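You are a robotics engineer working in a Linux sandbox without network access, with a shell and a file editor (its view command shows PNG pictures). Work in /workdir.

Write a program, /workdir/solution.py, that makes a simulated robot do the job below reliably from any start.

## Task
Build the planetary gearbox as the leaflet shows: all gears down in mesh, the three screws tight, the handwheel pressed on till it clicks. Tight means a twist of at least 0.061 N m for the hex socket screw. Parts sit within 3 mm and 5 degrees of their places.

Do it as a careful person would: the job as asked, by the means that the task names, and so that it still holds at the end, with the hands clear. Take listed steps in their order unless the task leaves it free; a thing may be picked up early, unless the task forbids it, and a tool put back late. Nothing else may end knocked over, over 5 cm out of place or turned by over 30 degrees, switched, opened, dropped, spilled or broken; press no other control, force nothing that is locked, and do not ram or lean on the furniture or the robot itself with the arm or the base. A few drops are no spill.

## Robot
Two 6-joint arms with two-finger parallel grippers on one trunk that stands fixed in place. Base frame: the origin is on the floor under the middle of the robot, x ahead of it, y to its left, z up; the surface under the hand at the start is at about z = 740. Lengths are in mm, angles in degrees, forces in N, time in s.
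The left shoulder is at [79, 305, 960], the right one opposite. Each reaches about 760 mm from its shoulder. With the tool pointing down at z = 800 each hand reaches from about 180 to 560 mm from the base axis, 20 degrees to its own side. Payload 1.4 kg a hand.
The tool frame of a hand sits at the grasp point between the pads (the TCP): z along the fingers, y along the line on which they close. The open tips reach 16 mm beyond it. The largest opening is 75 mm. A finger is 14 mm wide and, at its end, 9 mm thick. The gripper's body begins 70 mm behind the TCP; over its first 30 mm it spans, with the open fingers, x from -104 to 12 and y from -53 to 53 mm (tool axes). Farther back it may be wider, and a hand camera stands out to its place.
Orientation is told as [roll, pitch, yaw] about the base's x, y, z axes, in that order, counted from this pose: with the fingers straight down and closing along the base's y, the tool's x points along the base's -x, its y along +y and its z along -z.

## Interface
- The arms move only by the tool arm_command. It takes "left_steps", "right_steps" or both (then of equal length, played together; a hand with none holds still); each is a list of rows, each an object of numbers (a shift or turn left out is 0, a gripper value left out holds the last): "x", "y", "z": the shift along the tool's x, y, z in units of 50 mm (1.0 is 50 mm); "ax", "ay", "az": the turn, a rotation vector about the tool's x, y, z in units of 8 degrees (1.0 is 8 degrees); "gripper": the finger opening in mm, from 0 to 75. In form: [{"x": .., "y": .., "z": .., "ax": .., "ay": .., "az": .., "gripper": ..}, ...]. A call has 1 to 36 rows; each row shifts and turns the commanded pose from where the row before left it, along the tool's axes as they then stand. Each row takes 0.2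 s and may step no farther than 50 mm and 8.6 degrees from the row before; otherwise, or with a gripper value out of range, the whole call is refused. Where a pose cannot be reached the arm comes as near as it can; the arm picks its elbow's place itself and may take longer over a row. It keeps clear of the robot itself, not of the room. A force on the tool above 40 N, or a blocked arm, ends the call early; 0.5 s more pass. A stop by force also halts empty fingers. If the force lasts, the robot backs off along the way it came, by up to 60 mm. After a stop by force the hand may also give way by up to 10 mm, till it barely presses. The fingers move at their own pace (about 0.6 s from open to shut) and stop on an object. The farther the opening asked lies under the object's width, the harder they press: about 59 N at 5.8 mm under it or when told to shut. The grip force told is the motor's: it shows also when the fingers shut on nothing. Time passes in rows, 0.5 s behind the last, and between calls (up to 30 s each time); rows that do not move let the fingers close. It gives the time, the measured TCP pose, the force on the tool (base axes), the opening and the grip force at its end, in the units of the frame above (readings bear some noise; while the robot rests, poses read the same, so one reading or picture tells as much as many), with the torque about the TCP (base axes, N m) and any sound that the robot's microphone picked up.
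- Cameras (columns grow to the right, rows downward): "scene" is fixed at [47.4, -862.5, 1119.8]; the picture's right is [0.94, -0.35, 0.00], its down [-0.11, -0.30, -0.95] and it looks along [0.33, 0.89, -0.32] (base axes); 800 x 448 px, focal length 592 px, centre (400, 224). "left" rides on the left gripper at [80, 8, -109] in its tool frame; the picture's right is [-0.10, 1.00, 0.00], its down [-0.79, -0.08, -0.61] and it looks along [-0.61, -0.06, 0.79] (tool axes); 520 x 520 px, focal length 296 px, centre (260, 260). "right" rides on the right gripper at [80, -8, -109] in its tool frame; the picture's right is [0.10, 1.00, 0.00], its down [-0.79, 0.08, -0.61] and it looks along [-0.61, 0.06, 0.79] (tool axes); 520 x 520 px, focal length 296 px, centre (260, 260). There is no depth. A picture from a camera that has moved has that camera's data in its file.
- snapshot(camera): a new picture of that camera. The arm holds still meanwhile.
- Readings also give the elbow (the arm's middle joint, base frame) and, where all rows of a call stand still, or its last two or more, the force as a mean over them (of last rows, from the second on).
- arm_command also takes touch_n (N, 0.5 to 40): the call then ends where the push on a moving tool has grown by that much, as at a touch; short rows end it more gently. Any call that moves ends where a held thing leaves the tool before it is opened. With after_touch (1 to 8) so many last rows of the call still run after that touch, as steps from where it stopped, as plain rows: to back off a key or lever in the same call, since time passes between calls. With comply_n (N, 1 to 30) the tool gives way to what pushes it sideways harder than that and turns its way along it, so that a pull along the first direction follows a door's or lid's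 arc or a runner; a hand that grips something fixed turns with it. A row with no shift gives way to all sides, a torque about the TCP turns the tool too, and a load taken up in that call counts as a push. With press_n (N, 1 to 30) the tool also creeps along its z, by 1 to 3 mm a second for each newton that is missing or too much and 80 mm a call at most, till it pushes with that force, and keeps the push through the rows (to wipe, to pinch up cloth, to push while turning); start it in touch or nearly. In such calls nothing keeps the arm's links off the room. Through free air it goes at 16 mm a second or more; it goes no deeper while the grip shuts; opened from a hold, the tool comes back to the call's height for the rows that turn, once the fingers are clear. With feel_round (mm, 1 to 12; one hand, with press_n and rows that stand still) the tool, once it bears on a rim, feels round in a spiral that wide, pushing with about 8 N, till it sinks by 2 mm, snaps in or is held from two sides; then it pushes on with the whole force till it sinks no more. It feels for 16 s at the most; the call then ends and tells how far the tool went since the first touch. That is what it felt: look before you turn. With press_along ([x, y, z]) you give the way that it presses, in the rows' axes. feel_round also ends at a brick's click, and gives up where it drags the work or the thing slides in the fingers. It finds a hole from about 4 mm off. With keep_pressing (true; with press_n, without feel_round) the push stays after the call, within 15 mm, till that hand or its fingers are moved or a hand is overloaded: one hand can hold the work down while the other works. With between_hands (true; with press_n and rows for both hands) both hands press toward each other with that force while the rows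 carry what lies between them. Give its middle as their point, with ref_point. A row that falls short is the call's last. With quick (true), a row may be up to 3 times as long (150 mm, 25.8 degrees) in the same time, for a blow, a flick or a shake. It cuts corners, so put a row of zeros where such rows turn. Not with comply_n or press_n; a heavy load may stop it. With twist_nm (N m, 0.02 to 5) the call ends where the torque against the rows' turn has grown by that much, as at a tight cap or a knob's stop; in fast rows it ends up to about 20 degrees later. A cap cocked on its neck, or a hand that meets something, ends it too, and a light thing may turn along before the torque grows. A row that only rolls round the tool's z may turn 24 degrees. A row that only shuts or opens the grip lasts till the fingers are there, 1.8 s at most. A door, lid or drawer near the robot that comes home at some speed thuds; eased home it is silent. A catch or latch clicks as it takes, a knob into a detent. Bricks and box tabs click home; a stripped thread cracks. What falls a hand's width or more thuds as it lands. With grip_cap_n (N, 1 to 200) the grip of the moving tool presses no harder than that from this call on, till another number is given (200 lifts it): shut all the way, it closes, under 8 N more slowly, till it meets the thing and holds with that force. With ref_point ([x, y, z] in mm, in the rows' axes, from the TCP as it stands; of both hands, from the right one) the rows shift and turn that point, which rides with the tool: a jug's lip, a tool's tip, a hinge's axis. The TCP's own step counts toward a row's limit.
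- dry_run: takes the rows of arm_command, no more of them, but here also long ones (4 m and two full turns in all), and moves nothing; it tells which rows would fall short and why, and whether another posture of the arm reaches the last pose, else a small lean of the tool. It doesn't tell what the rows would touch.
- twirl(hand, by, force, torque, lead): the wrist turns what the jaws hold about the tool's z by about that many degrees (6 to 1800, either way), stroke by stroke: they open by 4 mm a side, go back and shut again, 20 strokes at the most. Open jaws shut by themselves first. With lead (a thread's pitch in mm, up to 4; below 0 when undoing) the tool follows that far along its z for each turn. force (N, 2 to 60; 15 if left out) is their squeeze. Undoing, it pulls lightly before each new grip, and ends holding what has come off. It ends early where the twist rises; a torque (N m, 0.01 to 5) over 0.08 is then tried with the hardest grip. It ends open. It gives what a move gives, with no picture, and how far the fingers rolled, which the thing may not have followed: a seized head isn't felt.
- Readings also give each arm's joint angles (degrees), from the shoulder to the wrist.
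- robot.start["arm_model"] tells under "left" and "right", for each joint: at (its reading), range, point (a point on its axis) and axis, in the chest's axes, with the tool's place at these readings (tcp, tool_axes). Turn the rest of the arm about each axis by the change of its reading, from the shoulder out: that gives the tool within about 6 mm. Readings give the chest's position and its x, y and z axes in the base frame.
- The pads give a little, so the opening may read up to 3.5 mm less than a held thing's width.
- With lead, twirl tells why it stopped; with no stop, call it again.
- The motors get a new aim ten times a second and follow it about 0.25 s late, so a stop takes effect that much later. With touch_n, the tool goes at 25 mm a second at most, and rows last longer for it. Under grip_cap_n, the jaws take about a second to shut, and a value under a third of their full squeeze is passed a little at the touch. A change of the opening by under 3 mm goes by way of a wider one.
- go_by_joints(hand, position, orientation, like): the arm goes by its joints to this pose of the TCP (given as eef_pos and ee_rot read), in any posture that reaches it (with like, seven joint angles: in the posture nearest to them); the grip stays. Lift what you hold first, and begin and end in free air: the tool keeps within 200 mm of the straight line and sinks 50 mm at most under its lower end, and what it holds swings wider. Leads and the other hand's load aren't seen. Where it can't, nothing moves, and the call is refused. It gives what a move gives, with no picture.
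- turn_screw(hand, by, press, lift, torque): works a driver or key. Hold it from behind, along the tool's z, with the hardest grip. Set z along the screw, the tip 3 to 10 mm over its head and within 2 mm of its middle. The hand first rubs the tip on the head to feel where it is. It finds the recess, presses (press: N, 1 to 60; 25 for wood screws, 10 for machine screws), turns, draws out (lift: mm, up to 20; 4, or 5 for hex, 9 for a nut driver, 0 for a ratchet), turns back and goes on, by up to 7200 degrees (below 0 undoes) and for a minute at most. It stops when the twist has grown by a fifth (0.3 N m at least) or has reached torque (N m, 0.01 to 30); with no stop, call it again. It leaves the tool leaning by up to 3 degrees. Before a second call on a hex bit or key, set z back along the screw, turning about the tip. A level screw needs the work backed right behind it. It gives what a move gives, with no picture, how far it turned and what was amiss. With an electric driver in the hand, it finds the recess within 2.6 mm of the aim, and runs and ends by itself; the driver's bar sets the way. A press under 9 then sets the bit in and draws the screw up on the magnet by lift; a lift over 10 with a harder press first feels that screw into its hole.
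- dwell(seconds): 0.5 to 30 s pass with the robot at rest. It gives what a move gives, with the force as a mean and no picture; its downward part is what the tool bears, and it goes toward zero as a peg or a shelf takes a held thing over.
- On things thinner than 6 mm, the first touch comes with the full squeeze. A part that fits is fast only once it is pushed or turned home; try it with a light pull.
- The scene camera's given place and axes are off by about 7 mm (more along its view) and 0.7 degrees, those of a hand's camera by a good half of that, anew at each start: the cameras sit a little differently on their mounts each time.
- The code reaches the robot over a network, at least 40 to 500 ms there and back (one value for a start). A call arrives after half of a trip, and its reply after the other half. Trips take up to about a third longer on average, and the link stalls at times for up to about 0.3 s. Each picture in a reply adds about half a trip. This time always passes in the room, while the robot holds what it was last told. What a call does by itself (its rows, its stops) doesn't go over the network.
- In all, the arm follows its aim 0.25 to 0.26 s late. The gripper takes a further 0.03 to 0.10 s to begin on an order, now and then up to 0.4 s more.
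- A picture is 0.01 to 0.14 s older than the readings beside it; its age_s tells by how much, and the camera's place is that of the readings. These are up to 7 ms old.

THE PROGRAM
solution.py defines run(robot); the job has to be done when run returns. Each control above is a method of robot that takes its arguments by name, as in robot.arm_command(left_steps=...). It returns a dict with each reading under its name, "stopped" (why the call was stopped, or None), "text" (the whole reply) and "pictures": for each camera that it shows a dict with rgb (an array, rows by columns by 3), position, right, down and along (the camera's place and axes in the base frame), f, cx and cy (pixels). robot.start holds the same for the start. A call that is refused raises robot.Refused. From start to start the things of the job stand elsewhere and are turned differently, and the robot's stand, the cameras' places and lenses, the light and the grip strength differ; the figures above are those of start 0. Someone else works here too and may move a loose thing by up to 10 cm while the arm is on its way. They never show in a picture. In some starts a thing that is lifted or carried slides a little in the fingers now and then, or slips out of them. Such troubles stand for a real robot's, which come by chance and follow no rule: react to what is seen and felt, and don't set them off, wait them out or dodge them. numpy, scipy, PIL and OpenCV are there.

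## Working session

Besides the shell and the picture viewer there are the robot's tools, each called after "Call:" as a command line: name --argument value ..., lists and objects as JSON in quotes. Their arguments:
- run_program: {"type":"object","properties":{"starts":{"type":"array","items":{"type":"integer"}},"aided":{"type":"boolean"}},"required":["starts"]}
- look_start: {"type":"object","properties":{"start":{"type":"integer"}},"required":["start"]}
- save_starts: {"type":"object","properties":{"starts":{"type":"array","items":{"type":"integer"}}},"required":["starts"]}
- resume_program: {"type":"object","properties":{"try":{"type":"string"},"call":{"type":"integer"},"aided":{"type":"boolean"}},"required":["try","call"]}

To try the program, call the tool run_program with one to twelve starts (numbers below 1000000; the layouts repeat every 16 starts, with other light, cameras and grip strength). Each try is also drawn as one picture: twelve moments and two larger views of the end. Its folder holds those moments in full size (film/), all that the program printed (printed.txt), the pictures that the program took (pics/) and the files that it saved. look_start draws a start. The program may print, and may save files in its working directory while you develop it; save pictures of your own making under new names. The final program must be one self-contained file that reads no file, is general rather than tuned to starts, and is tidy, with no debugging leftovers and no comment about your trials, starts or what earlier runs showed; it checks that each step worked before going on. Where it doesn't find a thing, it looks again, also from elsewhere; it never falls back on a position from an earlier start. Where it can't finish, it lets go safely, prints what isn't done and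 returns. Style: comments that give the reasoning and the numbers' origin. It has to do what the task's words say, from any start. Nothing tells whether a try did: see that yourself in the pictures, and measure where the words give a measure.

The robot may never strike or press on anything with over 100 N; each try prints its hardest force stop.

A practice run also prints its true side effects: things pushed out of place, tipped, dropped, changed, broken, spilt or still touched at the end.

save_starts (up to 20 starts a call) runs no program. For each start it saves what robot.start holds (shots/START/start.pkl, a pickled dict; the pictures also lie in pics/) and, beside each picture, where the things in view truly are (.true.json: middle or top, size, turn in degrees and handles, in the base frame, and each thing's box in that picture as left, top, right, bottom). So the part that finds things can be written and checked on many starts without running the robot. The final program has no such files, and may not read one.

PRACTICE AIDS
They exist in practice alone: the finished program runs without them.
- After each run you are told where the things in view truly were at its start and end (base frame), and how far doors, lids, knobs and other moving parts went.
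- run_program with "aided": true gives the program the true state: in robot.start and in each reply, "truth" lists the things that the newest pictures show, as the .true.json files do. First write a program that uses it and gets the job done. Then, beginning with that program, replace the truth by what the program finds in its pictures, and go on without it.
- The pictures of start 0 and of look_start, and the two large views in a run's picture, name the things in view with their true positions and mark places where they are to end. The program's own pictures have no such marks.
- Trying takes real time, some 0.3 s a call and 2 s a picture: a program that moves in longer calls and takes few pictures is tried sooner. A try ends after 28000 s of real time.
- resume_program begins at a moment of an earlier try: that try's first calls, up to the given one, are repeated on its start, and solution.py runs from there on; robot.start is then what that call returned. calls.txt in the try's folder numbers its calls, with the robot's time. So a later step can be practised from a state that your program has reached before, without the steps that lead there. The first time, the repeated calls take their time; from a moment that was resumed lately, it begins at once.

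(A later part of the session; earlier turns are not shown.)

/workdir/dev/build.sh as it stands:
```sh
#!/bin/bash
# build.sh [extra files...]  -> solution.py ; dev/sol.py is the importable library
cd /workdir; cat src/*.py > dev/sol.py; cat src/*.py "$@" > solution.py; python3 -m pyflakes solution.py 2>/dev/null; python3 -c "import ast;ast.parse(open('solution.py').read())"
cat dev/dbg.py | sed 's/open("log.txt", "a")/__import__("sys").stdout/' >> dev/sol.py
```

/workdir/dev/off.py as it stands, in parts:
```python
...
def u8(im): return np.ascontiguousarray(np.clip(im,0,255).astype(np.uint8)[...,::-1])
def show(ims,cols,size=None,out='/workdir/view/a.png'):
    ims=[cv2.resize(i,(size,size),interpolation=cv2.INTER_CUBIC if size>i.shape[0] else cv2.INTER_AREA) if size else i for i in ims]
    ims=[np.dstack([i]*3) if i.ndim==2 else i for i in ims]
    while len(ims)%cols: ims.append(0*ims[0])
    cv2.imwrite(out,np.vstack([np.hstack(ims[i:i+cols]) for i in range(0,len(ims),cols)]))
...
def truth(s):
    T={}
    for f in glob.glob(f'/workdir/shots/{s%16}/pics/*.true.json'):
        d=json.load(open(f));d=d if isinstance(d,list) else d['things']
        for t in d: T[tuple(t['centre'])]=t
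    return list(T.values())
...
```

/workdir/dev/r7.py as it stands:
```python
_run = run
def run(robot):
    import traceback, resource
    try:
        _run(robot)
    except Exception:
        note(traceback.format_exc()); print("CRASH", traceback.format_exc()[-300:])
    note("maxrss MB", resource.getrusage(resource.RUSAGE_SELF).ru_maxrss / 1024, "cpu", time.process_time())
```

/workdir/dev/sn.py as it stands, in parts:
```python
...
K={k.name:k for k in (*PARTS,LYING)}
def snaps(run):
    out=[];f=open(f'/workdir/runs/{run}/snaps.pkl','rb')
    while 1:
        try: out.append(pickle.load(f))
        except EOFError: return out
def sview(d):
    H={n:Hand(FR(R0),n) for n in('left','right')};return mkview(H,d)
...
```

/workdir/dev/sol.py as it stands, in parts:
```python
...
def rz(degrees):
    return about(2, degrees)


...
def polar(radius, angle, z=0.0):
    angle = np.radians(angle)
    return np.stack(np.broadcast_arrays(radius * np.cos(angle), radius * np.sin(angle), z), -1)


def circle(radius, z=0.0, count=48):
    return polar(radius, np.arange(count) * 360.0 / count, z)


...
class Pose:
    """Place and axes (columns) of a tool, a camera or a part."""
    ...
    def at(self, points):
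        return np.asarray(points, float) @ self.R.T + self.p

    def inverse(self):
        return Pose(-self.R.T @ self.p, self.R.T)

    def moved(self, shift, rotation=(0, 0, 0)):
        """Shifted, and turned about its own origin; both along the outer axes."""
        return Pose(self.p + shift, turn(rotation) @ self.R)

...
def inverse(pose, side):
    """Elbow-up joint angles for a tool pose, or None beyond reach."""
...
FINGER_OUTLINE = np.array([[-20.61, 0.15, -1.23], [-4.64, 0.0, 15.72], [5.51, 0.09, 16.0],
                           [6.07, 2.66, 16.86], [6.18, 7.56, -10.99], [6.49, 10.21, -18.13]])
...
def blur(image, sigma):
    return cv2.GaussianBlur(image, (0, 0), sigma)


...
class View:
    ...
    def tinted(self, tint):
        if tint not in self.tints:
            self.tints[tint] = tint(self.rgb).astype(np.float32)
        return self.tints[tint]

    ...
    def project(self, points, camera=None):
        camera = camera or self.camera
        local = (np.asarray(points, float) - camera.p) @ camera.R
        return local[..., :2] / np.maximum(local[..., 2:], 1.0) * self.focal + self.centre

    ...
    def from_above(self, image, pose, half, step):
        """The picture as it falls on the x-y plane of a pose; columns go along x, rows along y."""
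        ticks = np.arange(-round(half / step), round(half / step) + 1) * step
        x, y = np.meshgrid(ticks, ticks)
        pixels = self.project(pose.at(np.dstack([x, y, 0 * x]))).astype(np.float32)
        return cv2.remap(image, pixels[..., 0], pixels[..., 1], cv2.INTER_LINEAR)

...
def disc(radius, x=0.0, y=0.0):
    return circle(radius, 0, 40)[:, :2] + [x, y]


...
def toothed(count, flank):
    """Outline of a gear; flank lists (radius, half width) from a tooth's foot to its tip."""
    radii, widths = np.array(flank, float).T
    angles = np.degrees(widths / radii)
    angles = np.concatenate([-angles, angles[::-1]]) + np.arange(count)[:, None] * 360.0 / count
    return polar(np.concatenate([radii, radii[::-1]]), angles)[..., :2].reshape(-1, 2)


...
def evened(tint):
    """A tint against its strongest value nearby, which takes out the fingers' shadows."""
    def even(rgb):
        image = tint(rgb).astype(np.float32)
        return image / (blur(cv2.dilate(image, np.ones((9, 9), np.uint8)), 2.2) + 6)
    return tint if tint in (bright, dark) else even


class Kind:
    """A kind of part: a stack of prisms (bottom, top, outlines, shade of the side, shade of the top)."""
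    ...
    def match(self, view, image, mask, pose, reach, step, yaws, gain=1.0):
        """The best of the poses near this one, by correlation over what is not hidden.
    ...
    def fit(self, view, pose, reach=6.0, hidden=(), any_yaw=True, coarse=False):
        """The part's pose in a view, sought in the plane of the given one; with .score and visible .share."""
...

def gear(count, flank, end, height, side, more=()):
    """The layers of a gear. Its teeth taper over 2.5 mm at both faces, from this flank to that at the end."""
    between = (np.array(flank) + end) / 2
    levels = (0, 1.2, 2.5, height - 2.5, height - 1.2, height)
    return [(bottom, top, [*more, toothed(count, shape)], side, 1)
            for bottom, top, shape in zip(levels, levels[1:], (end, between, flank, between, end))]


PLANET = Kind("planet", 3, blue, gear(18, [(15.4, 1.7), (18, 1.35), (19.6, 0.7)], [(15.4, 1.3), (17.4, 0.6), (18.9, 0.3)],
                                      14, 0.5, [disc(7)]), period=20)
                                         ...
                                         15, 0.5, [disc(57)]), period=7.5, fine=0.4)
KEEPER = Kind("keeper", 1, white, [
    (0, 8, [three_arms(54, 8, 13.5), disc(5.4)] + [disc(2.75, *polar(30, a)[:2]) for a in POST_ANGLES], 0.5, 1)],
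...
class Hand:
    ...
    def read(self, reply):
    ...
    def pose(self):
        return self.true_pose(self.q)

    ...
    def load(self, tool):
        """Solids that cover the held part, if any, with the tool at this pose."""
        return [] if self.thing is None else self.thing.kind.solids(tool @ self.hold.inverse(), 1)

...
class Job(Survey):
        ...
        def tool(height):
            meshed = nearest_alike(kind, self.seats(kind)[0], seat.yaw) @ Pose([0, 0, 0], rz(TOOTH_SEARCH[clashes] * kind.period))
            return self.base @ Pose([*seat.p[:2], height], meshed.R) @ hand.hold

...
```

```bash
cd /workdir/dev; python3 -c "
from off import *
for t in truth(0): print({k:t[k] for k in t if k in('name','size','centre','top')})" | sort -u | cut -c1-140 | head -14; for r in 027_start114 027_start118 027_start121 027_start122; do echo $r; grep -E "^ built" ../runs/$r/log.txt | cut -c8-70 | paste - - | head -9; done
```

```text
{'name': 'ball bearing', 'centre': [410.0, -290.0, 755.0], 'size': [22.0, 22.0, 7.0]}
{'name': 'ball bearing', 'centre': [412.0, -239.0, 755.0], 'size': [22.0, 22.0, 7.0]}
{'name': 'ball bearing', 'centre': [435.0, -194.0, 761.0], 'size': [22.0, 22.0, 7.0]}
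{'name': 'gearbox base', 'centre': [278.0, -87.0, 754.0], 'size': [132.0, 132.0, 28.0]}
{'name': 'handwheel', 'centre': [310.0, -266.0, 748.0], 'size': [34.0, 34.0, 16.0]}
{'name': 'hex socket screw', 'centre': [326.0, -407.0, 747.0], 'size': [8.0, 8.0, 15.0]}
{'name': 'hex socket screw', 'centre': [454.0, -136.0, 747.0], 'size': [8.0, 8.0, 15.0]}
{'name': 'hex socket screw', 'centre': [467.0, 129.0, 747.0], 'size': [8.0, 8.0, 15.0]}
{'name': 'model plinth', 'centre': [371.0, 462.0, 749.0], 'size': [190.0, 104.0, 18.0]}
{'name': 'planet gear', 'centre': [356.0, 292.0, 747.0], 'size': [39.0, 39.0, 14.0]}
{'name': 'planet gear', 'centre': [422.0, -78.0, 747.0], 'size': [39.0, 39.0, 14.0]}
{'name': 'planet gear', 'centre': [556.0, 236.0, 747.0], 'size': [39.0, 39.0, 14.0]}
{'name': 'ring gear', 'centre': [319.0, 171.0, 747.0], 'size': [114.0, 114.0, 15.0]}
{'name': 'sun gear', 'centre': [510.0, -401.0, 759.0], 'size': [27.0, 27.0, 38.0]}
027_start114
bearing [-0.7 0.1 0.0] 0.00 0.65 1.00	bearing [-0.5 0.1 -0.0] -0.00 0.62 1.00
bearing [-0.1 -0.0 -0.0] 0.00 0.87 1.00	sun gear [-0.5 -0.1 0.0] -0.23 0.95 1.00
planet [-0.3 0.1 0.0] 0.16 0.96 0.97	planet [-0.1 0.4 -0.0] 0.33 0.97 0.97
planet [-0.3 -0.5 0.0] 0.02 0.97 0.97	ring gear [-1.0 1.2 0.0] 0.85 0.92 0.90
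keeper [-0.0 0.0 0.0] 0.02 0.85 1.00	screw [-0.5 -0.3 -0.0] 0.00 0.95 1.00
screw [-1.6 -0.2 0.0] 0.00 0.94 1.00	screw [-1.1 -0.2 -0.0] 0.00 0.96 1.00
handwheel [0.3 0.1 0.0] 0.00 0.98 1.00	
027_start118
bearing [-0.2 0.1 0.0] -0.00 0.70 1.00	bearing [-0.2 0.0 0.0] -0.00 0.71 1.00
bearing [0.0 0.1 0.0] -0.00 0.78 1.00	sun gear [-0.6 -0.1 0.0] -0.44 0.93 1.00
planet [0.1 0.2 0.0] 0.55 0.97 0.97	planet [-0.8 1.3 0.0] 0.15 0.94 1.00
planet [-1.0 0.4 0.0] 0.10 0.93 0.88	ring gear [-0.4 1.6 0.0] 0.07 0.90 0.89
keeper [0.0 -0.2 -0.0] 0.00 0.85 1.00	screw [-0.8 -0.1 0.0] -0.00 0.96 1.00
screw [-1.2 -0.3 -0.0] -0.00 0.91 1.00	
027_start121
bearing [-0.3 0.1 -0.0] 0.00 0.63 1.00	bearing [-0.7 -0.2 0.0] 0.00 0.62 1.00
bearing [-0.6 0.2 0.0] 0.00 0.71 1.00	sun gear [-0.8 -0.2 -0.0] -0.39 0.93 1.00
planet [-0.7 0.1 0.0] -0.12 0.96 0.96	planet [-1.1 0.1 0.0] -0.00 0.96 1.00
planet [-1.3 -0.7 -0.0] 0.40 0.95 1.00	ring gear [-1.2 -0.8 -0.0] -1.45 0.93 0.92
keeper [0.2 -0.0 0.0] 0.02 0.88 1.00	screw [-2.1 -0.9 0.0] 0.00 0.94 1.00
screw [-1.5 -0.3 0.0] 0.00 0.95 1.00	screw [-0.5 -0.5 0.0] 0.00 0.96 1.00
handwheel [0.2 0.4 0.0] 0.00 0.97 1.00	
027_start122
bearing [-0.3 -0.0 0.0] 0.00 0.68 1.00	bearing [-0.3 -0.2 0.0] 0.00 0.67 1.00
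bearing [-0.3 0.0 0.0] 0.00 0.76 1.00	sun gear [-0.9 -0.0 -0.0] -4.01 0.92 1.00
planet [-0.5 -0.2 -0.0] -0.80 0.96 0.96	planet [-0.1 0.8 0.0] 0.17 0.97 0.97
planet [-1.0 -0.2 0.0] 0.06 0.96 1.00	ring gear [-1.0 -1.0 0.0] 0.05 0.92 0.89
keeper [0.2 0.0 0.0] 0.01 0.86 1.00	screw [-0.7 -0.4 0.0] -0.00 0.95 1.00
screw [-2.0 -1.0 0.0] -0.00 0.95 1.00	screw [-0.7 -0.6 0.0] -0.00 0.86 1.00
handwheel [0.8 1.3 -0.0] -0.00 0.98 1.00	
```

```bash
cd /workdir/dev; cat > t53.py <<'E'
import re,sys,numpy as np
REST=dict(bearing=10.7,sun=10.7,planet=10.9,ring=10,keeper=26.5,screw=28.5,handwheel=39)
def vec(s): return [float(x) for x in s.split()]
for run in sys.argv[1:]:
    txt=open(f'/workdir/runs/{run}/log.txt').read();print(run)
    for seg in txt.split('\n== ')[1:]:
        h=seg.split('\n')[0];k=h.split()[0]
        if k not in ('bearing','sun','planet','ring') or 'direct' not in h: continue
        p=vec(re.search(r'\[(.*?)\]',h)[1]);w=h.split(']')[1].split();side=1 if w[1]=='right' else -1
        T=re.findall(r' touch \[(.*?)\] \[.*?\] \[(.*?)\]',seg);S=re.findall(r' shut \S+ \S+ \[(.*?)\]',seg)
        H=re.findall(r'@ (?:on|rocked) \[(.*?)\] \[(.*?)\]',seg);B=re.findall(r'\n base \[(.*?)\]',seg);sl=re.findall(r'SLID (\S+)',seg)
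        if not H or not T: continue
        e=vec(H[-1][0]);RF=re.findall(r'refind \D+\[(.*?)\]',seg)
        print(f" {k[:4]} {w[1][0]}{w[2]:>3} r{np.hypot(p[0]-60,p[1]+300*side):.0f} touch {vec(T[-1][0])[2]:+.1f} F{vec(T[-1][1])[2]:.1f} rf{np.hypot(*vec(RF[-1])[:2]):.1f} shut {vec(S[0])[2]:+.1f} | base dz {' '.join(f'{vec(b)[2]:+.1f}' for b in B[:3])} | n{len(re.findall('@ in',seg))} first {vec(H[0][0])[2]} end {e[2]-REST[k]:+.1f} x{e[0]:+.1f} F{vec(H[-1][1])[2]:.0f} {sl[:1] or ''}")
E
python3 t53.py 027_start114 027_start118 027_start121 027_start122
```

```text
027_start114
 bear r  0 r464 touch -1.2 F3.9 rf0.4 shut -0.2 | base dz +6.3 -1.4 +1.1 | n1 first 10.5 end -0.2 x-3.5 F3 
 bear r  0 r434 touch -1.8 F3.5 rf0.9 shut -0.2 | base dz +0.1 -1.5 +1.6 | n1 first 8.8 end -1.9 x-1.8 F9 
 bear r-14 r450 touch -0.6 F4.4 rf1.0 shut -0.3 | base dz -0.2 -1.3 -1.9 | n3 first 26.3 end +0.1 x-0.9 F8 
 sun r  0 r357 touch +1.0 F7.3 rf2.1 shut -0.5 | base dz -0.6 -0.4 +1.3 | n1 first 8.8 end -1.9 x-0.8 F10 
 plan r  0 r368 touch +1.5 F6.8 rf1.5 shut +1.0 | base dz -1.3 -0.2 -1.7 | n2 first 15.9 end +0.0 x-1.1 F9 
 plan r  0 r370 touch +1.4 F6.2 rf1.6 shut +0.7 | base dz -1.1 +0.1 +1.0 | n1 first 9.1 end -1.8 x-0.2 F9 
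 plan r  0 r369 touch +1.5 F7.4 rf1.9 shut +0.8 | base dz -3.0 -0.1 +1.1 | n1 first 9.5 end -1.4 x-0.0 F9 
 ring r  0 r493 touch +4.9 F5.1 rf2.8 shut -1.8 | base dz +1.0 -0.1 +0.9 | n1 first 8.9 end -1.1 x-1.7 F9 
027_start118
 bear r  0 r371 touch +1.4 F6.2 rf1.3 shut +0.0 | base dz +0.4 -0.6 +0.8 | n1 first 11.7 end +1.0 x-0.4 F11 
 bear r  0 r349 touch +0.9 F7.7 rf1.0 shut +0.1 | base dz -0.2 -0.2 +0.5 | n1 first 11.3 end +0.6 x-1.0 F11 
 bear r -7 r335 touch +0.9 F6.9 rf2.2 shut +0.0 | base dz -0.2 +0.0 +0.1 | n1 first 10.8 end +0.1 x+0.6 F10 
 sun r  0 r499 touch +4.9 F4.2 rf3.9 shut +0.5 | base dz -0.3 -0.5 +0.5 | n1 first 15.6 end +4.9 x-0.8 F14 
 plan r  0 r394 touch +2.4 F6.4 rf1.7 shut +0.2 | base dz -0.1 +0.0 +0.6 | n1 first 11.8 end +0.9 x-1.7 F10 
 plan l  0 r319 touch -2.7 F4.6 rf0.8 shut +1.2 | base dz -1.3 +0.1 -1.4 | n8 first 24.6 end +14.4 x+2.0 F10 
 plan l  0 r379 touch -2.8 F4.0 rf1.2 shut +1.4 | base dz -0.0 +0.0 -1.5 | n8 first 22.4 end +9.4 x-1.6 F9 ['5.17']
 plan l  0 r376 touch -3.0 F4.3 rf1.4 shut +1.0 | base dz +0.2 -0.8 -0.7 | n7 first 24.4 end +1.9 x-2.0 F6 
 plan l 14 r477 touch -4.4 F1.1 rf2.0 shut +1.1 | base dz -1.4 +0.3 -1.7 | n2 first 16.2 end -0.1 x-3.9 F7 ['7.30']
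 ring r  0 r442 touch +4.8 F6.4 rf2.1 shut -1.3 | base dz +0.1 +0.3 -0.3 | n2 first 23.2 end -0.2 x-0.4 F10 
027_start121
 bear r  0 r475 touch -0.2 F5.3 rf0.7 shut -0.6 | base dz +0.8 -1.1 -1.5 | n2 first 27.6 end +1.1 x-1.7 F10 
 bear r  0 r448 touch -0.5 F4.8 rf1.4 shut -0.2 | base dz -0.7 -0.9 -1.5 | n6 first 27.1 end -0.8 x-0.9 F9 
 bear r  0 r435 touch -0.6 F5.6 rf1.0 shut -1.0 | base dz +0.4 -1.2 -1.7 | n3 first 27.1 end -0.6 x-1.4 F8 
 sun r  0 r321 touch -0.7 F6.0 rf0.7 shut +0.5 | base dz -0.9 -0.2 +1.2 | n1 first 10.7 end +0.0 x-0.8 F7 
 plan r  0 r500 touch +5.7 F7.2 rf4.1 shut -0.8 | base dz -0.7 -0.4 -1.5 | n8 first 23.4 end +13.8 x+0.9 F10 
 plan r  0 r331 touch -0.8 F5.7 rf0.7 shut +1.0 | base dz -0.0 +0.2 +1.4 | n1 first 16.5 end -1.0 x-3.2 F10 ['6.61']
 plan r  0 r404 touch +1.6 F5.9 rf1.6 shut -0.9 | base dz -1.4 +0.2 -1.6 | n8 first 23.6 end +12.8 x+2.3 F11 ['4.46']
 plan r  0 r328 touch -0.4 F5.1 rf1.0 shut +0.9 | base dz +1.1 -0.2 +1.2 | n1 first 10.9 end +0.0 x-3.4 F10 
 plan r  0 r404 touch +1.5 F5.9 rf1.8 shut -0.9 | base dz -1.7 -0.1 -1.2 | n3 first 22.7 end +1.8 x-2.2 F7 
 ring r  0 r496 touch +5.9 F6.6 rf2.9 shut +0.9 | base dz -0.2 +0.3 +0.4 | n1 first 24.5 end +1.6 x-2.3 F10 
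027_start122
 bear r  0 r393 touch -1.8 F5.0 rf0.7 shut -0.0 | base dz +0.3 -0.4 +1.7 | n1 first 10.4 end -0.3 x-1.7 F10 
 bear r  0 r442 touch -1.9 F3.8 rf0.4 shut -0.9 | base dz -0.9 -1.0 +1.0 | n1 first 11.4 end +0.7 x-2.5 F4 Traceback (most recent call last):
  File "/workdir/dev/t53.py", line 14, in <module>
    print(f" {k[:4]} {w[1][0]}{w[2]:>3} r{np.hypot(p[0]-60,p[1]+300*side):.0f} touch {vec(T[-1][0])[2]:+.1f} F{vec(T[-1][1])[2]:.1f} rf{np.hypot(*vec(RF[-1])[:2]):.1f} shut {vec(S[0])[2]:+.1f} | base dz {' '.join(f'{vec(b)[2]:+.1f}' for b in B[:3])} | n{len(re.findall('@ in',seg))} first {vec(H[0][0])[2]} end {e[2]-REST[k]:+.1f} x{e[0]:+.1f} F{vec(H[-1][1])[2]:.0f} {sl[:1] or ''}")
                                                                                                                                                      ~~^^^^
IndexError: list index out of range
```

```bash
cd /workdir/dev; cat > t54.py <<'E'
from sn import *
import sol
sol.note=lambda *a:0
ims=[]
for a in sys.argv[1:]:
    run,i=a.split(':');d=snaps(run)[int(i)];v=sview(d);k=K[d['kind']];pose=Pose(*d['pose'])
    c=v.project(pose.at([0,0,7]));S,w=760,126
    M=np.array([[-S/w,0,S/2+c[0]*S/w],[0,-S/w,S/2+c[1]*S/w]])
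    im=cv2.warpAffine(u8(255*(np.clip(v.rgb,0,255)/255)**0.7),M,(S,S),flags=cv2.INTER_CUBIC)
    def line(P,col,closed=True): cv2.polylines(im,[np.rint((v.project(P)@M[:,:2].T+M[:,2])*16).astype(np.int32)],closed,col,1,cv2.LINE_AA,4)
    def ring(o,z): return pose.at(np.column_stack([o,0*o[:,0]+z]))
    line(ring(k.layers[-1][2][1],14),(0,255,255));line(pose.at(circle(7,14)),(0,0,255));line(pose.at(circle(7,7)),(0,0,255))
    for a in range(0,360,20): line(pose.at([polar(18.9,a,0),polar(19.6,a,2.5),polar(19.6,a,11.5),polar(18.9,a,14)]),(0,0,255),False)
    for sg in (1,-1): line(v.tool.at((FINGER_OUTLINE+[0,v.opening/2,0])*[1,sg,1]),(0,255,0),False)
    ims.append(im);print((v.tool.inverse()@pose).p,v.focal,v.hand.mount.p)
show(ims,2)
E
python3 t54.py 027_start122:40 027_start114:42
```

```text
[ 0.48  0.01 16.98] 296.3 [  78.45   13.39 -105.  ]
[ 2.   -0.63 16.12] 296.3 [  80.62   -7.96 -106.14]
```

View /workdir/view/a.png

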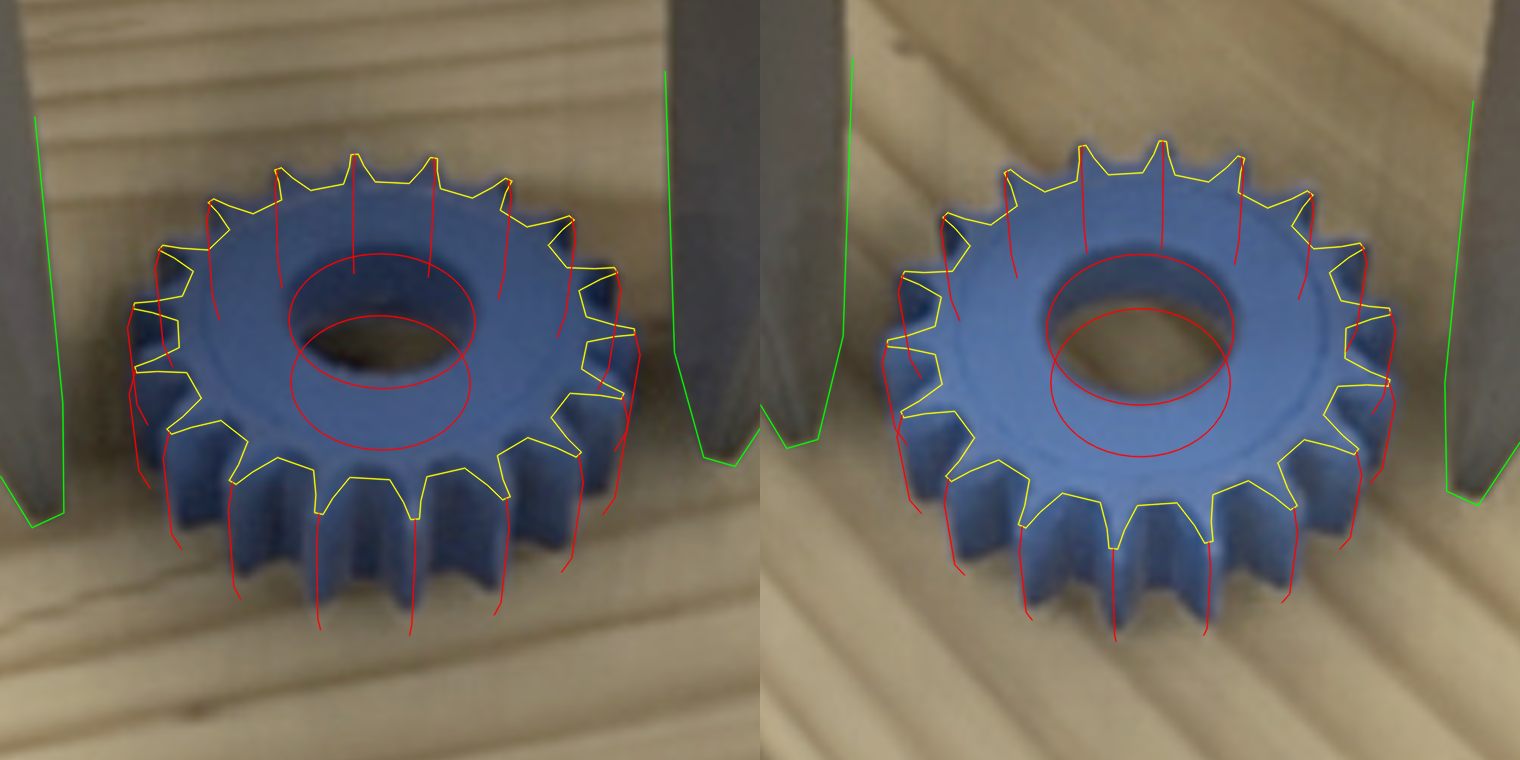

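```bash
cd /workdir/dev; cat > t55.py <<'E'
# collect close snaps of one kind (at touch: the second 'find' of each pick, and first 'held') into a small file
from sn import *
import re
out={}
for run in ('027_start114','027_start118','027_start121','027_start122','025_start105','023_start81','023_start87'):
    D=snaps(run);print(run,len(D))
    for i,d in enumerate(D):
        if d['kind'] and i+1<len(D) and 'jpg' in d:
            tag='touch' if d['tag']=='find' and D[i+1]['tag']=='held' else 'shut' if d['tag']=='held' and D[i-1]['tag']=='find' else d['tag']
            if tag in('touch','shut','after') or tag=='held' and D[i-2]['tag'] in('held',) and D[i-3]['tag']=='find':
                d=dict(d,tag=tag,name=f'{run[9:]}:{i}');out.setdefault(d['kind'],[]).append(d)
for k,v in out.items():
    pickle.dump(v,open(f'/workdir/dev/close_{k.split()[0]}.pkl','wb'));print(k,len(v),{t:sum(d['tag']==t for d in v) for t in('touch','shut','held','after')})
E
python3 t55.py
cat > t56.py <<'E'
from sn import *
import sol
from scipy.optimize import minimize
from multiprocessing import Pool
sol.note=lambda *a:0
D=[d for d in pickle.load(open('close_planet.pkl','rb')) if d['tag']=='touch'][::2]
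def model(x):
    tip,endtip,endw,taper,bore,ceil,w,cham,root=x
    flank=np.array([(root,w+0.35),(18,w),(tip,0.52*w)]);end=np.array([(root,w*endw+0.7),((root+endtip)/2,w*endw),(endtip,0.5*w*endw)]);mid=(flank+end)/2
    L=[(0,taper/2,end,11),(taper/2,taper,mid,11),(taper,ceil,flank,11),(ceil,14-taper,flank,bore),(14-taper,14-taper/2,mid,bore),(14-taper/2,14,end,bore+cham)]
    return Kind('planet',3,blue,[(b,t,[disc(r),toothed(18,s)],0.5,1) for b,t,s,r in L],period=20)
V=[]
for d in D:
    v=sview(d);p=PLANET.fit(v,Pose(*d['pose']),2,(),False);V.append((v,v.tinted(evened(blue)),v.free.astype(np.float32),p))
def ev(x):
    cv2.setNumThreads(1);k=model(x);R=[k.match(v,im,m,p,2,0.25,[0.0],p.gain) for v,im,m,p in V]
    return np.mean([r.score for r in R]),np.mean([(rz(-v.tool.yaw-180)@(r.p-p.p))[0] for r,(v,_,_,p) in zip(R,V)])
if __name__=='__main__':
    print(len(V),np.mean([p.score for *_,p in V]))
    x=np.array([19.6,18.9,0.45,2.5,7,7,1.35,0.2,15.4]);st=np.array([.3,.5,.15,.7,.3,.7,.15,.3,.3]);best=ev(x);print(best)
    with Pool(2) as P:
      for it in range(4):
        for j in range(len(x)):
            while 1:
                C=[x+s*st[j]*np.eye(len(x))[j] for s in(1,-1)];R=P.map(ev,C);b=int(np.argmax([r[0] for r in R]))
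                if R[b][0]<=best[0]+1e-4: break
                x,best=C[b],R[b]
        print(x,best,flush=True);st*=0.6
E
timeout 550 python3 t56.py
```

```text
027_start114 156
027_start118 126
027_start121 194
027_start122 194
025_start105 7
023_start81 25
023_start87 36
bearing 45 {'touch': 11, 'shut': 11, 'held': 11, 'after': 12}
sun gear 16 {'touch': 4, 'shut': 4, 'held': 4, 'after': 4}
planet 81 {'touch': 25, 'shut': 25, 'held': 19, 'after': 12}
ring gear 16 {'touch': 4, 'shut': 4, 'held': 4, 'after': 4}
keeper 18 {'touch': 5, 'shut': 5, 'held': 4, 'after': 4}
screw 48 {'touch': 13, 'shut': 13, 'held': 11, 'after': 11}
handwheel 11 {'touch': 4, 'shut': 4, 'held': 3, 'after': 0}
lying screw 5 {'touch': 2, 'shut': 2, 'held': 1, 'after': 0}
13 0.92906031700281
(np.float64(0.933971317914816), np.float64(0.1338661829785734))
[19.  17.9  0.3  3.2  7.   7.7  1.5  0.2 15.1] (np.float64(0.9470927807000967), np.float64(0.4049275884319288))
[18.82 18.2   0.3   3.2   7.    7.7   1.5   0.2  15.1 ] (np.float64(0.9474566853963412), np.float64(0.326991652228588))
[18.82 18.2   0.3   3.2   7.    7.7   1.55  0.2  15.1 ] (np.float64(0.9475623277517465), np.float64(0.3183590104258628))
[18.88 18.2   0.3   3.35  7.    7.7   1.55  0.2  15.1 ] (np.float64(0.9478173806117132), np.float64(0.32683149914936105))
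```

```bash
cd /workdir/dev; cat > t57.py <<'E'
from sn import *
import sol
sol.note=lambda *a:0
def model(x):
    tip,endtip,endw,taper,bore,ceil,w,cham,root=x
    flank=np.array([(root,w+0.35),(18,w),(tip,0.52*w)]);end=np.array([(root,w*endw+0.7),((root+endtip)/2,w*endw),(endtip,0.5*w*endw)]);mid=(flank+end)/2
    L=[(0,taper/2,end,11),(taper/2,taper,mid,11),(taper,ceil,flank,11),(ceil,14-taper,flank,bore),(14-taper,14-taper/2,mid,bore),(14-taper/2,14,end,bore+cham)]
    return Kind('planet',3,blue,[(b,t,[disc(r),toothed(18,s)],0.5,1) for b,t,s,r in L],period=20)
k=model([18.9,18.2,0.3,3.3,7,7.7,1.55,0.2,15.1])
D=[d for d in pickle.load(open('close_planet.pkl','rb')) if d['tag']==sys.argv[1]][int(sys.argv[2])::int(sys.argv[3])][:12];ims=[]
for d in D:
    v=sview(d);p=k.fit(v,Pose(*d['pose']),2,(),False)
    g=np.log(v.rgb.mean(2)+5);plane=Pose(p.at([0,0,14]),rz(v.tool.yaw+90))
    a=v.from_above(cv2.resize(g,None,fx=1,fy=1),plane,21,0.12);a=a-blur(a,14);im=u8(np.dstack([128+a*520]*3));c=len(im)//2
    for r in(7.2,14):
        for t in np.radians(np.arange(0,360,30)): cv2.circle(im,(int(round(c+r/0.12*np.cos(t))),int(round(c+r/0.12*np.sin(t)))),2,(0,0,255),-1)
    cv2.putText(im,d['name']+d['hand'][0],(3,14),0,.5,(0,255,255),1);ims.append(im)
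show(ims,4)
E
python3 t57.py touch 0 2
```

```text
(no output)
```

View /workdir/view/a.png

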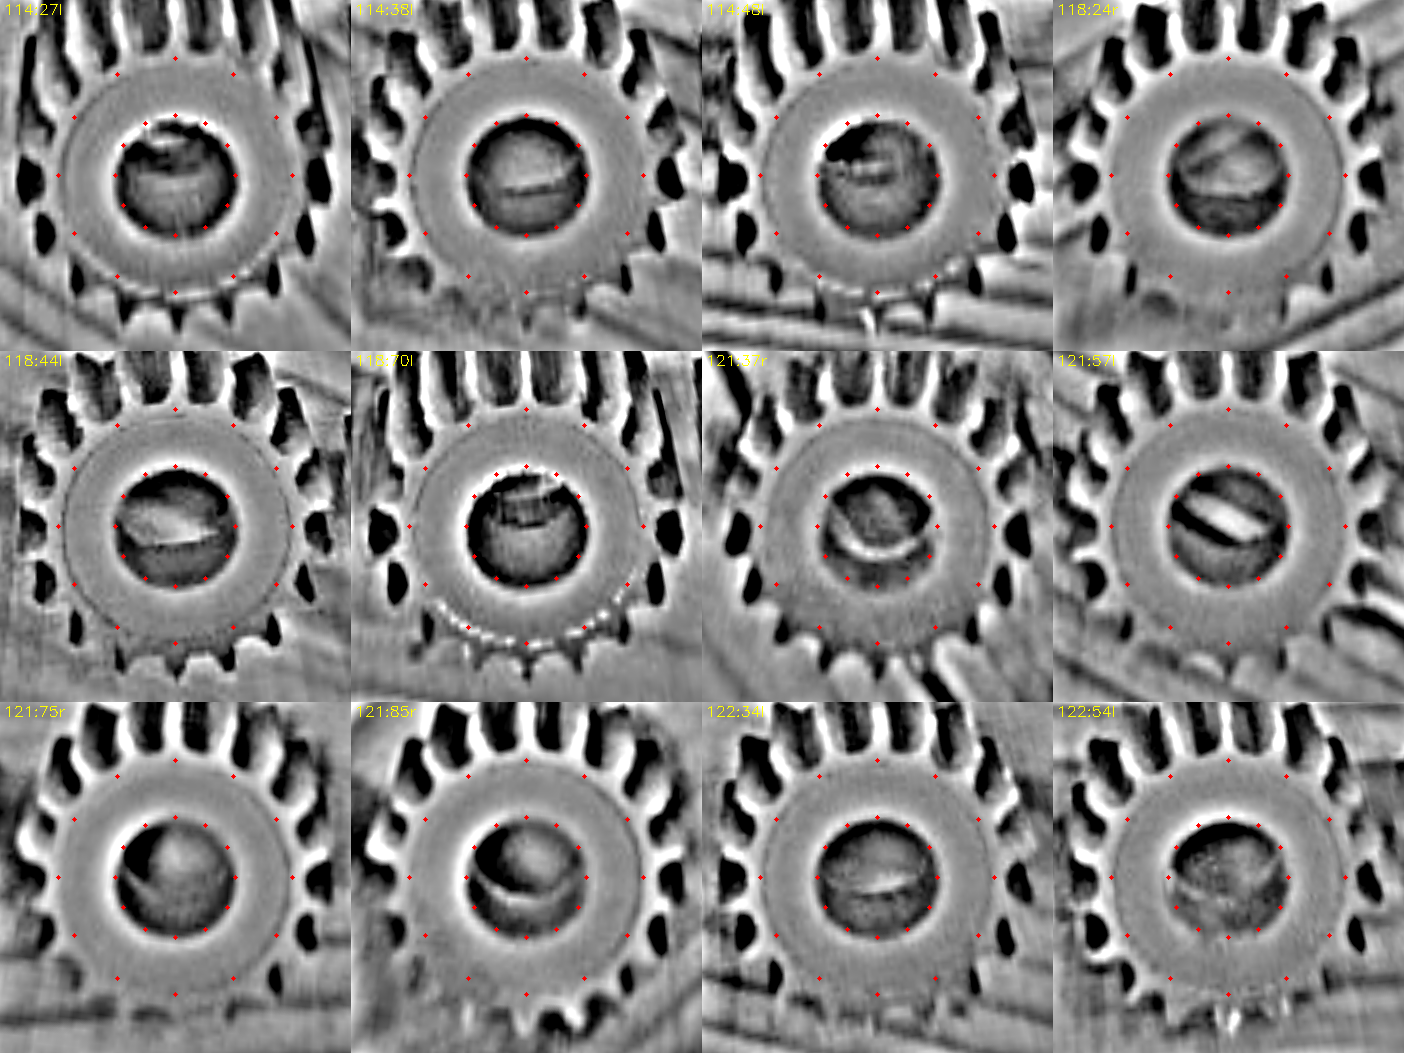

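```bash
cd /workdir/dev; cat > t58.py <<'E'
from sn import *
import sol
sol.note=lambda *a:0
ims=[]
for name,z,radii,half,n in (('bearing',7,(4.2,11),14,6),('sun',38,(4,),8,3),('sun',14,(9.4,),16,3),('screw',15,(4.1,),7,6),('handwheel',16,(4.5,15.5),20,3),('keeper',8,(5.4,),14,3)):
  D=[d for d in pickle.load(open(f'close_{name}.pkl','rb')) if d['tag']=='held'];D=[D[i] for i in np.linspace(0,len(D)-1,n).astype(int)]
  for d in D:
    v=sview(d);p=Pose(*d['pose']);st=half/115
    g=np.log(v.rgb.mean(2)+5);plane=Pose(p.at([0,0,z]),p.R@rz(v.tool.yaw+90-p.yaw))
    a=v.from_above(g,plane,half,st);a=a-a.mean();im=u8(np.dstack([128+a/a.std()*55]*3));c=len(im)//2
    for r in radii:
        for t in np.radians(np.arange(0,360,30)): cv2.circle(im,(int(round(c+r/st*np.cos(t))),int(round(c+r/st*np.sin(t)))),2,(0,0,255),-1)
    cv2.putText(im,d['name']+d['hand'][0],(3,14),0,.5,(0,255,255),1);ims.append(im)
show(ims,6)
E
python3 t58.py
```

```text
(no output)
```

View /workdir/view/a.png

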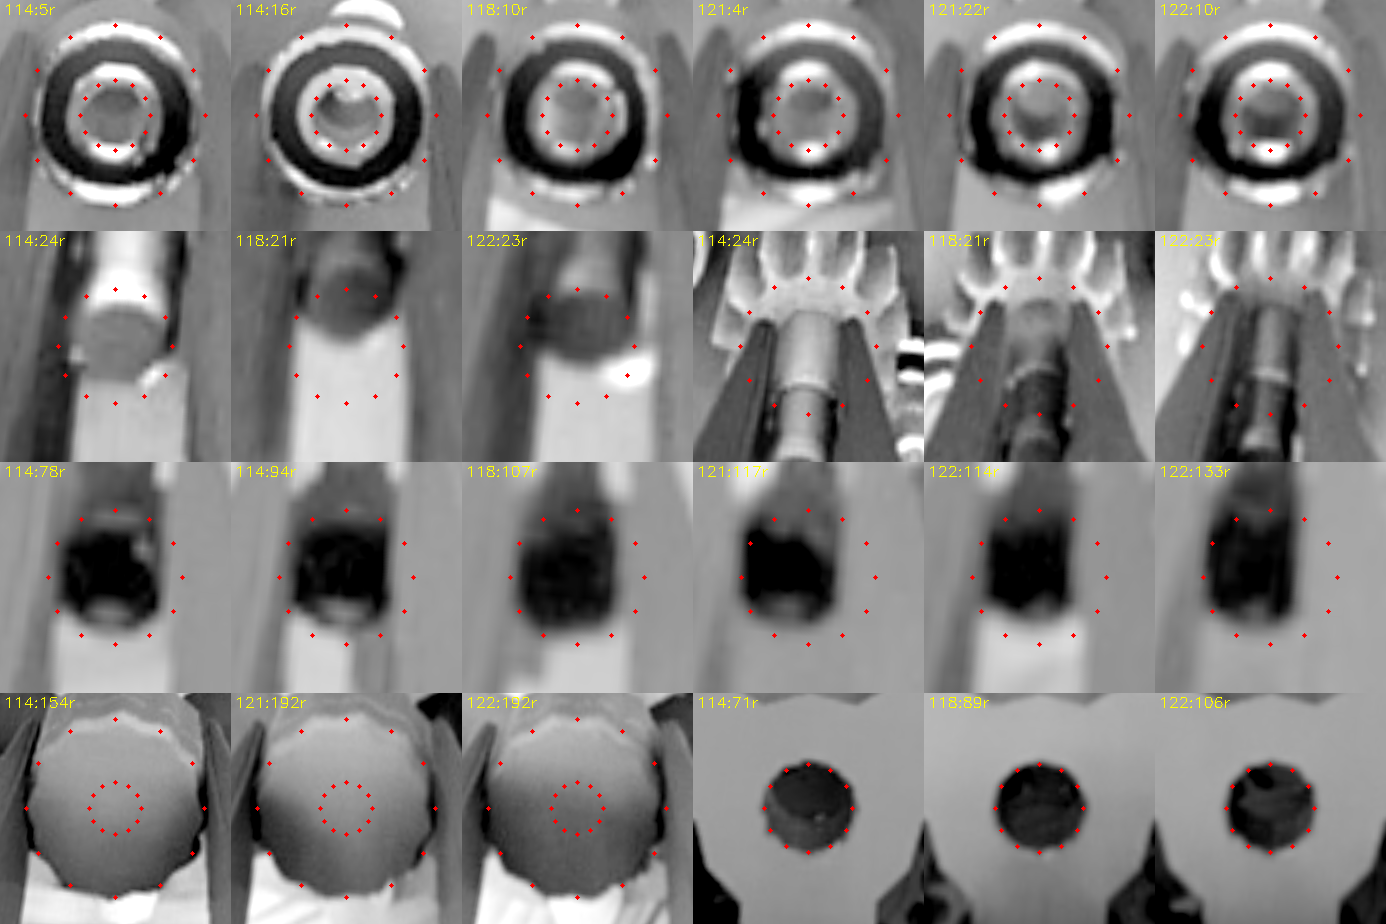

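```bash
cd /workdir/dev; grep -E "^(==|!!)" ../runs/027_start118/log.txt | cut -c1-110; awk '/^== sun/{f=1} f&&/^== planet/{exit} f' ../runs/027_start118/log.txt | cut -c1-130; python3 sn.py 027_start118 170 340 4 17-22
```

```text
== bearing [416.9 -199.5 752.0] direct right 0 0.04 0.00 0.04 0.04 t 96.90
== bearing [404.1 -241.7 752.0] direct right 0 0.00 0.00 0.00 0.00 t 160.20
== bearing [394.8 -293.8 752.0] direct right -7 1.63 0.77 2.40 0.84 t 193.30
== sun gear [530.1 -132.1 740.0] direct right 0 0.36 1.79 2.15 0.28 t 229.70
== planet [399.1 -99.3 740.0] direct right 0 0.00 0.01 0.01 0.00 t 274.40
== planet [372.6 234.0 740.0] direct left 0 0.00 0.15 1.08 0.00 t 311.80
!! trouble the planet did not go down
== planet [402.5 137.0 740.0] direct left 0 0.00 0.10 0.92 0.00 t 494.10
!! trouble the planet did not go down
== planet [399.9 139.3 740.0] direct left 0 0.00 0.09 0.92 0.00 t 723.00
== planet [529.8 216.3 740.0] direct left 14 0.00 0.09 1.97 0.03 t 847.20
== ring gear [288.0 79.0 740.0] direct right 0 0.00 0.39 0.39 0.00 t 901.90
== keeper [471.5 9.3 740.0] direct right 0 0.50 0.56 1.06 0.36 t 980.30
== screw [386.3 9.7 740.0] direct right 0 0.00 0.36 0.36 0.00 t 1025.40
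== lying screw [424.0 28.9 740.0] direct left 45 0.12 1.37 1.85 0.11 t 1090.70
!! trouble the lying screw is not in the fingers
== screw [536.8 -242.5 740.0] direct right 0 0.20 0.36 0.56 0.20 t 1171.40
== lying screw [423.8 28.6 740.0] relay left 0 0.11 1.49 5.48 0.11 t 1237.00
== lying screw [357.0 -60.8 740.0] direct right 45 0.25 1.49 1.73 0.02 t 1273.90
!! trouble the lying screw is not in the fingers
== lying screw [358.1 -58.7 740.0] direct right 45 0.21 1.48 1.69 0.03 t 1355.80
!! trouble the lying screw is not in the fingers
== lying screw [358.0 -58.7 740.0] direct right 45 0.25 1.48 1.73 0.02 t 1459.50
!! trouble the lying screw is not in the fingers
== lying screw [372.3 549.4 740.0] relay left 0 0.13 1.48 5.49 0.13 t 1564.80
!! trouble something lies beside the lying screw
== lying screw [358.2 -58.9 740.0] direct right 45 0.25 1.48 1.73 0.02 t 1673.80
!! trouble the lying screw is not in the fingers
== sun gear [530.1 -132.1 740.0] direct right 0 0.36 1.79 2.15 0.28 t 229.70
 refind sun gear [1.5 -2.1 0.0] 27.24 0.96 1.00
   # 17 find
 touch [0.9 0.9 4.9] [0.4 -0.1 -0.3] [-1.6 0.3 4.2]
 refind sun gear [-1.2 3.7 0.0] 0.28 0.91 1.00
   # 18 find
 at grasp [-3.4 -0.9 -16.5]
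 at grasp [-0.3 -1.1 1.8]
 shut 8.40 52.00 [0.4 -0.3 0.5]
   # 19 held
 held [-2.1 0.1 31.9] [1.6 -0.2 0.0] 0.36 0.91 0.55 8.40
   # 20 held
 held [-1.5 0.0 31.9] [-0.7 -0.1 0.0] 2.58 0.86 0.58 8.40
 base [1.8 0.3 -0.3] -0.28 [0.3 -0.1] 87 2
   # 21 held
 held [-1.8 -0.2 32.0] [0.3 -0.2 -0.0] -0.28 0.86 0.58 8.40
 base [-0.2 -0.4 -0.5] -0.40 [0.3 -0.2] 87 2
 @ trial [0.8 -0.0 25.4 -0.0 0.2 0.0] [0.3 0.7 0.3 -0.3 0.0 0.0]
 @ in [-0.6 -0.5 16.2 -0.1 0.1 0.2] [-0.1 -1.0 2.6] aside [0.0 0.0 0.0] 0 0
 @ on [-0.5 -0.3 15.6 -0.1 0.2 0.1] [1.4 -0.7 13.2]
 @ rocked [-0.8 -0.5 15.6 -0.5 0.2 0.3] [0.1 0.5 14.2]
 base [-0.3 0.4 0.5] 0.33 [0.3 -0.1] 91 2
   gear sun gear [-0.6 -0.1 0.0] -0.44 0.93 1.00
     mesh -9.35
   # 22 after
 built sun gear [-0.6 -0.1 0.0] -0.44 0.93 1.00
```

View /workdir/view/a.png

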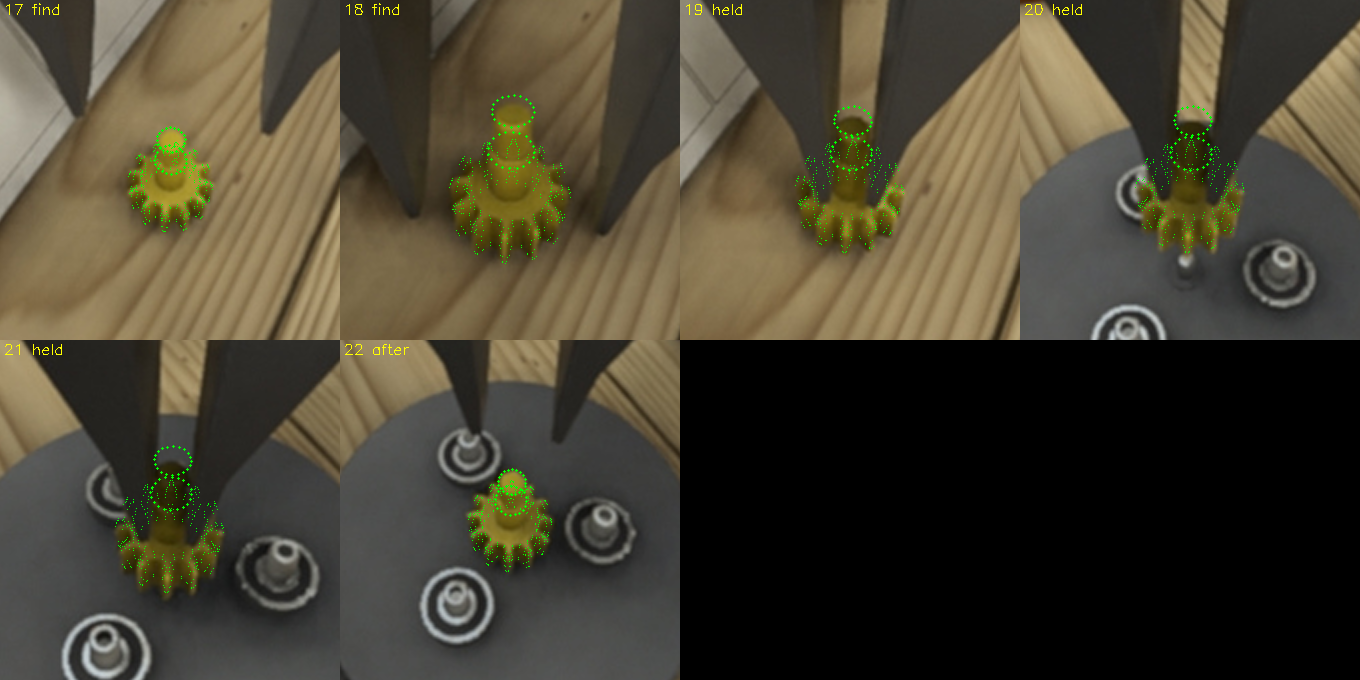

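```bash
cd /workdir; python3 - <<'E'
import re
s=open('src/30_parts.py').read()
old=s[s.index('def gear('):s.index('KEEPER = Kind')]
new='''def gear(count, flank, end, height, side, more=(), taper=2.5):
    """The layers of a gear. Its teeth taper toward both faces, from this flank to that at the end."""
    between = (np.array(flank) + end) / 2
    levels = (0, taper / 2, taper, height / 2, height - taper, height - taper / 2, height)
    return [(bottom, top, [*map(disc, more[:1] if top <= height / 2 else more[-1:]), toothed(count, shape)], side, 1)
            for bottom, top, shape in zip(levels, levels[1:], (end, between, flank, flank, between, end))]


PLANET = Kind("planet", 3, blue, gear(18, [(15.1, 1.9), (18, 1.55), (19.2, 0.6)], [(15.1, 1.15), (16.6, 0.45), (18.2, 0.25)],
                                      14, 0.5, (11, 7), 3.3), period=20)
SUN = Kind("sun gear", 1, yellow, gear(12, [(9.4, 1.5), (12, 1.35), (13.6, 0.65)], [(9.4, 1.2), (11.4, 0.6), (12.9, 0.3)], 14, 0.9)
           + [(14, 26, [disc(4.8)], 0.9, 1), (26, 38, [disc(4)], 0.9, 1)], period=30)
RING = Kind("ring gear", 1, orange, gear(48, [(46.4, 2.3), (48, 1.75), (50.5, 0.85)], [(47.1, 2.7), (48.6, 2.4), (50.5, 1.2)],
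                                         15, 0.5, (57,)), period=7.5, fine=0.4)
'''
open('src/30_parts.py','w').write(s.replace(old,new))
E
dev/build.sh dev/dbg.py dev/r7.py; cd dev; cat > t59.py <<'E'
from sn import *
import sol,re
from multiprocessing import Pool
sol.note=lambda *a:0
def job(name):
  cv2.setNumThreads(1);out=[]
  for d in pickle.load(open(f'close_{name}.pkl','rb')):
    if d['tag']!='touch': continue
    run,i=d['name'].split(':');f=glob.glob(f'/workdir/runs/02*_start{run}/log.txt')[-1];txt=open(f).read();txt=txt[:txt.index(f'# {i} find')]
    e=float(re.findall(r' touch \[\S+ \S+ (\S+)\]',txt)[-1])
    v=sview(d);k=K[d['kind']];p=k.fit(v,Pose(*d['pose']),2,(),False)
    sight=p.at([0,0,k.middle])-v.camera.p;sight/=-sight[2]
    image,mask=v.tinted(evened(k.tint)),v.free.astype(np.float32);Z=np.arange(-6,10.1,2)
    S=[k.match(v,image,mask,p.moved(sight*z),1.5,k.fine,[0.0],p.gain).score for z in Z]
    j=int(np.clip(np.argmax(S),1,len(S)-2));a,b,c=S[j-1:j+2]
    out.append(f"{d['name']}{d['hand'][0]} L{np.degrees(np.arcsin(-v.tool.R[2,0])):.0f} e{e:+.1f} d{Z[j]+2*np.clip(0.5*(a-c)/min(a-2*b+c,-1e-9),-1,1):+.1f}")
  return name+'\n'+'\n'.join(' | '.join(out[i:i+5]) for i in range(0,len(out),5))
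with Pool(2,maxtasksperchild=1) as P:
    for r in P.imap(job,['planet','ring','sun','bearing','keeper','handwheel']): print(r,flush=True)
E
python3 t59.py
```

```text
planet
114:27l L14 e-3.8 d+2.4 | 114:31r L0 e+1.5 d-0.7 | 114:38l L0 e-3.9 d+1.2 | 114:42r L0 e+1.4 d-0.8 | 114:48l L7 e-4.7 d+2.0
114:52r L0 e+1.5 d-0.7 | 118:24r L-0 e+2.4 d+0.5 | 118:30l L-0 e-2.7 d+1.2 | 118:44l L0 e-2.8 d+0.5 | 118:58l L0 e-3.0 d+0.3
118:70l L14 e-4.4 d+2.4 | 121:33l L14 e-3.8 d+1.9 | 121:37r L0 e+5.7 d+4.0 | 121:51r L0 e-0.8 d+0.5 | 121:57l L0 e-3.4 d+0.3
121:61r L0 e+1.6 d-0.0 | 121:75r L-0 e-0.4 d+0.3 | 121:81l L14 e-4.8 d+2.8 | 121:85r L0 e+1.5 d-0.7 | 122:26l L1 e-0.8 d+1.8
122:34l L0 e-2.2 d+0.7 | 122:40l L7 e-2.9 d+2.3 | 122:54l L-0 e-2.4 d+0.6 | 122:69l L0 e-2.7 d+0.4 | 122:83l L0 e-2.3 d+0.6
ring
114:58r L0 e+4.9 d+1.6 | 118:79r L0 e+4.8 d+0.3 | 121:94r L1 e+5.9 d+4.1 | 122:95l L0 e-0.4 d+2.5
sun
114:21r L0 e+1.0 d+4.1 | 118:18r L-0 e+4.9 d+7.9 | 121:27r L-0 e-0.7 d+4.8 | 122:20r L0 e-1.8 d+5.4
bearing
114:2r L0 e-1.2 d+0.7 | 114:8r L-0 e-1.8 d+0.6 | 114:13r L-13 e-1.8 d+0.2 | 118:1r L0 e+1.4 d+3.1 | 118:7r L0 e+0.9 d+1.4
118:12r L-7 e+0.9 d-2.3 | 121:1r L0 e-0.2 d+1.3 | 121:8r L-0 e-0.5 d+1.8 | 121:19r L-0 e-0.6 d+1.6 | 122:1r L-0 e-1.8 d+2.5
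122:7r L0 e-1.9 d+0.9
keeper
114:64r L35 e+1.2 d-0.3 | 114:68r L0 e+2.3 d-1.4 | 118:86r L-0 e+3.8 d+0.0 | 121:100r L-7 e+1.0 d-0.5 | 122:103r L0 e-1.4 d-0.4
handwheel
114:151r L0 e-1.5 d+2.1 | 121:185r L45 e+1.2 d+3.4 | 121:189r L0 e-0.5 d+3.1 | 122:189r L-0 e-2.5 d+3.6
```

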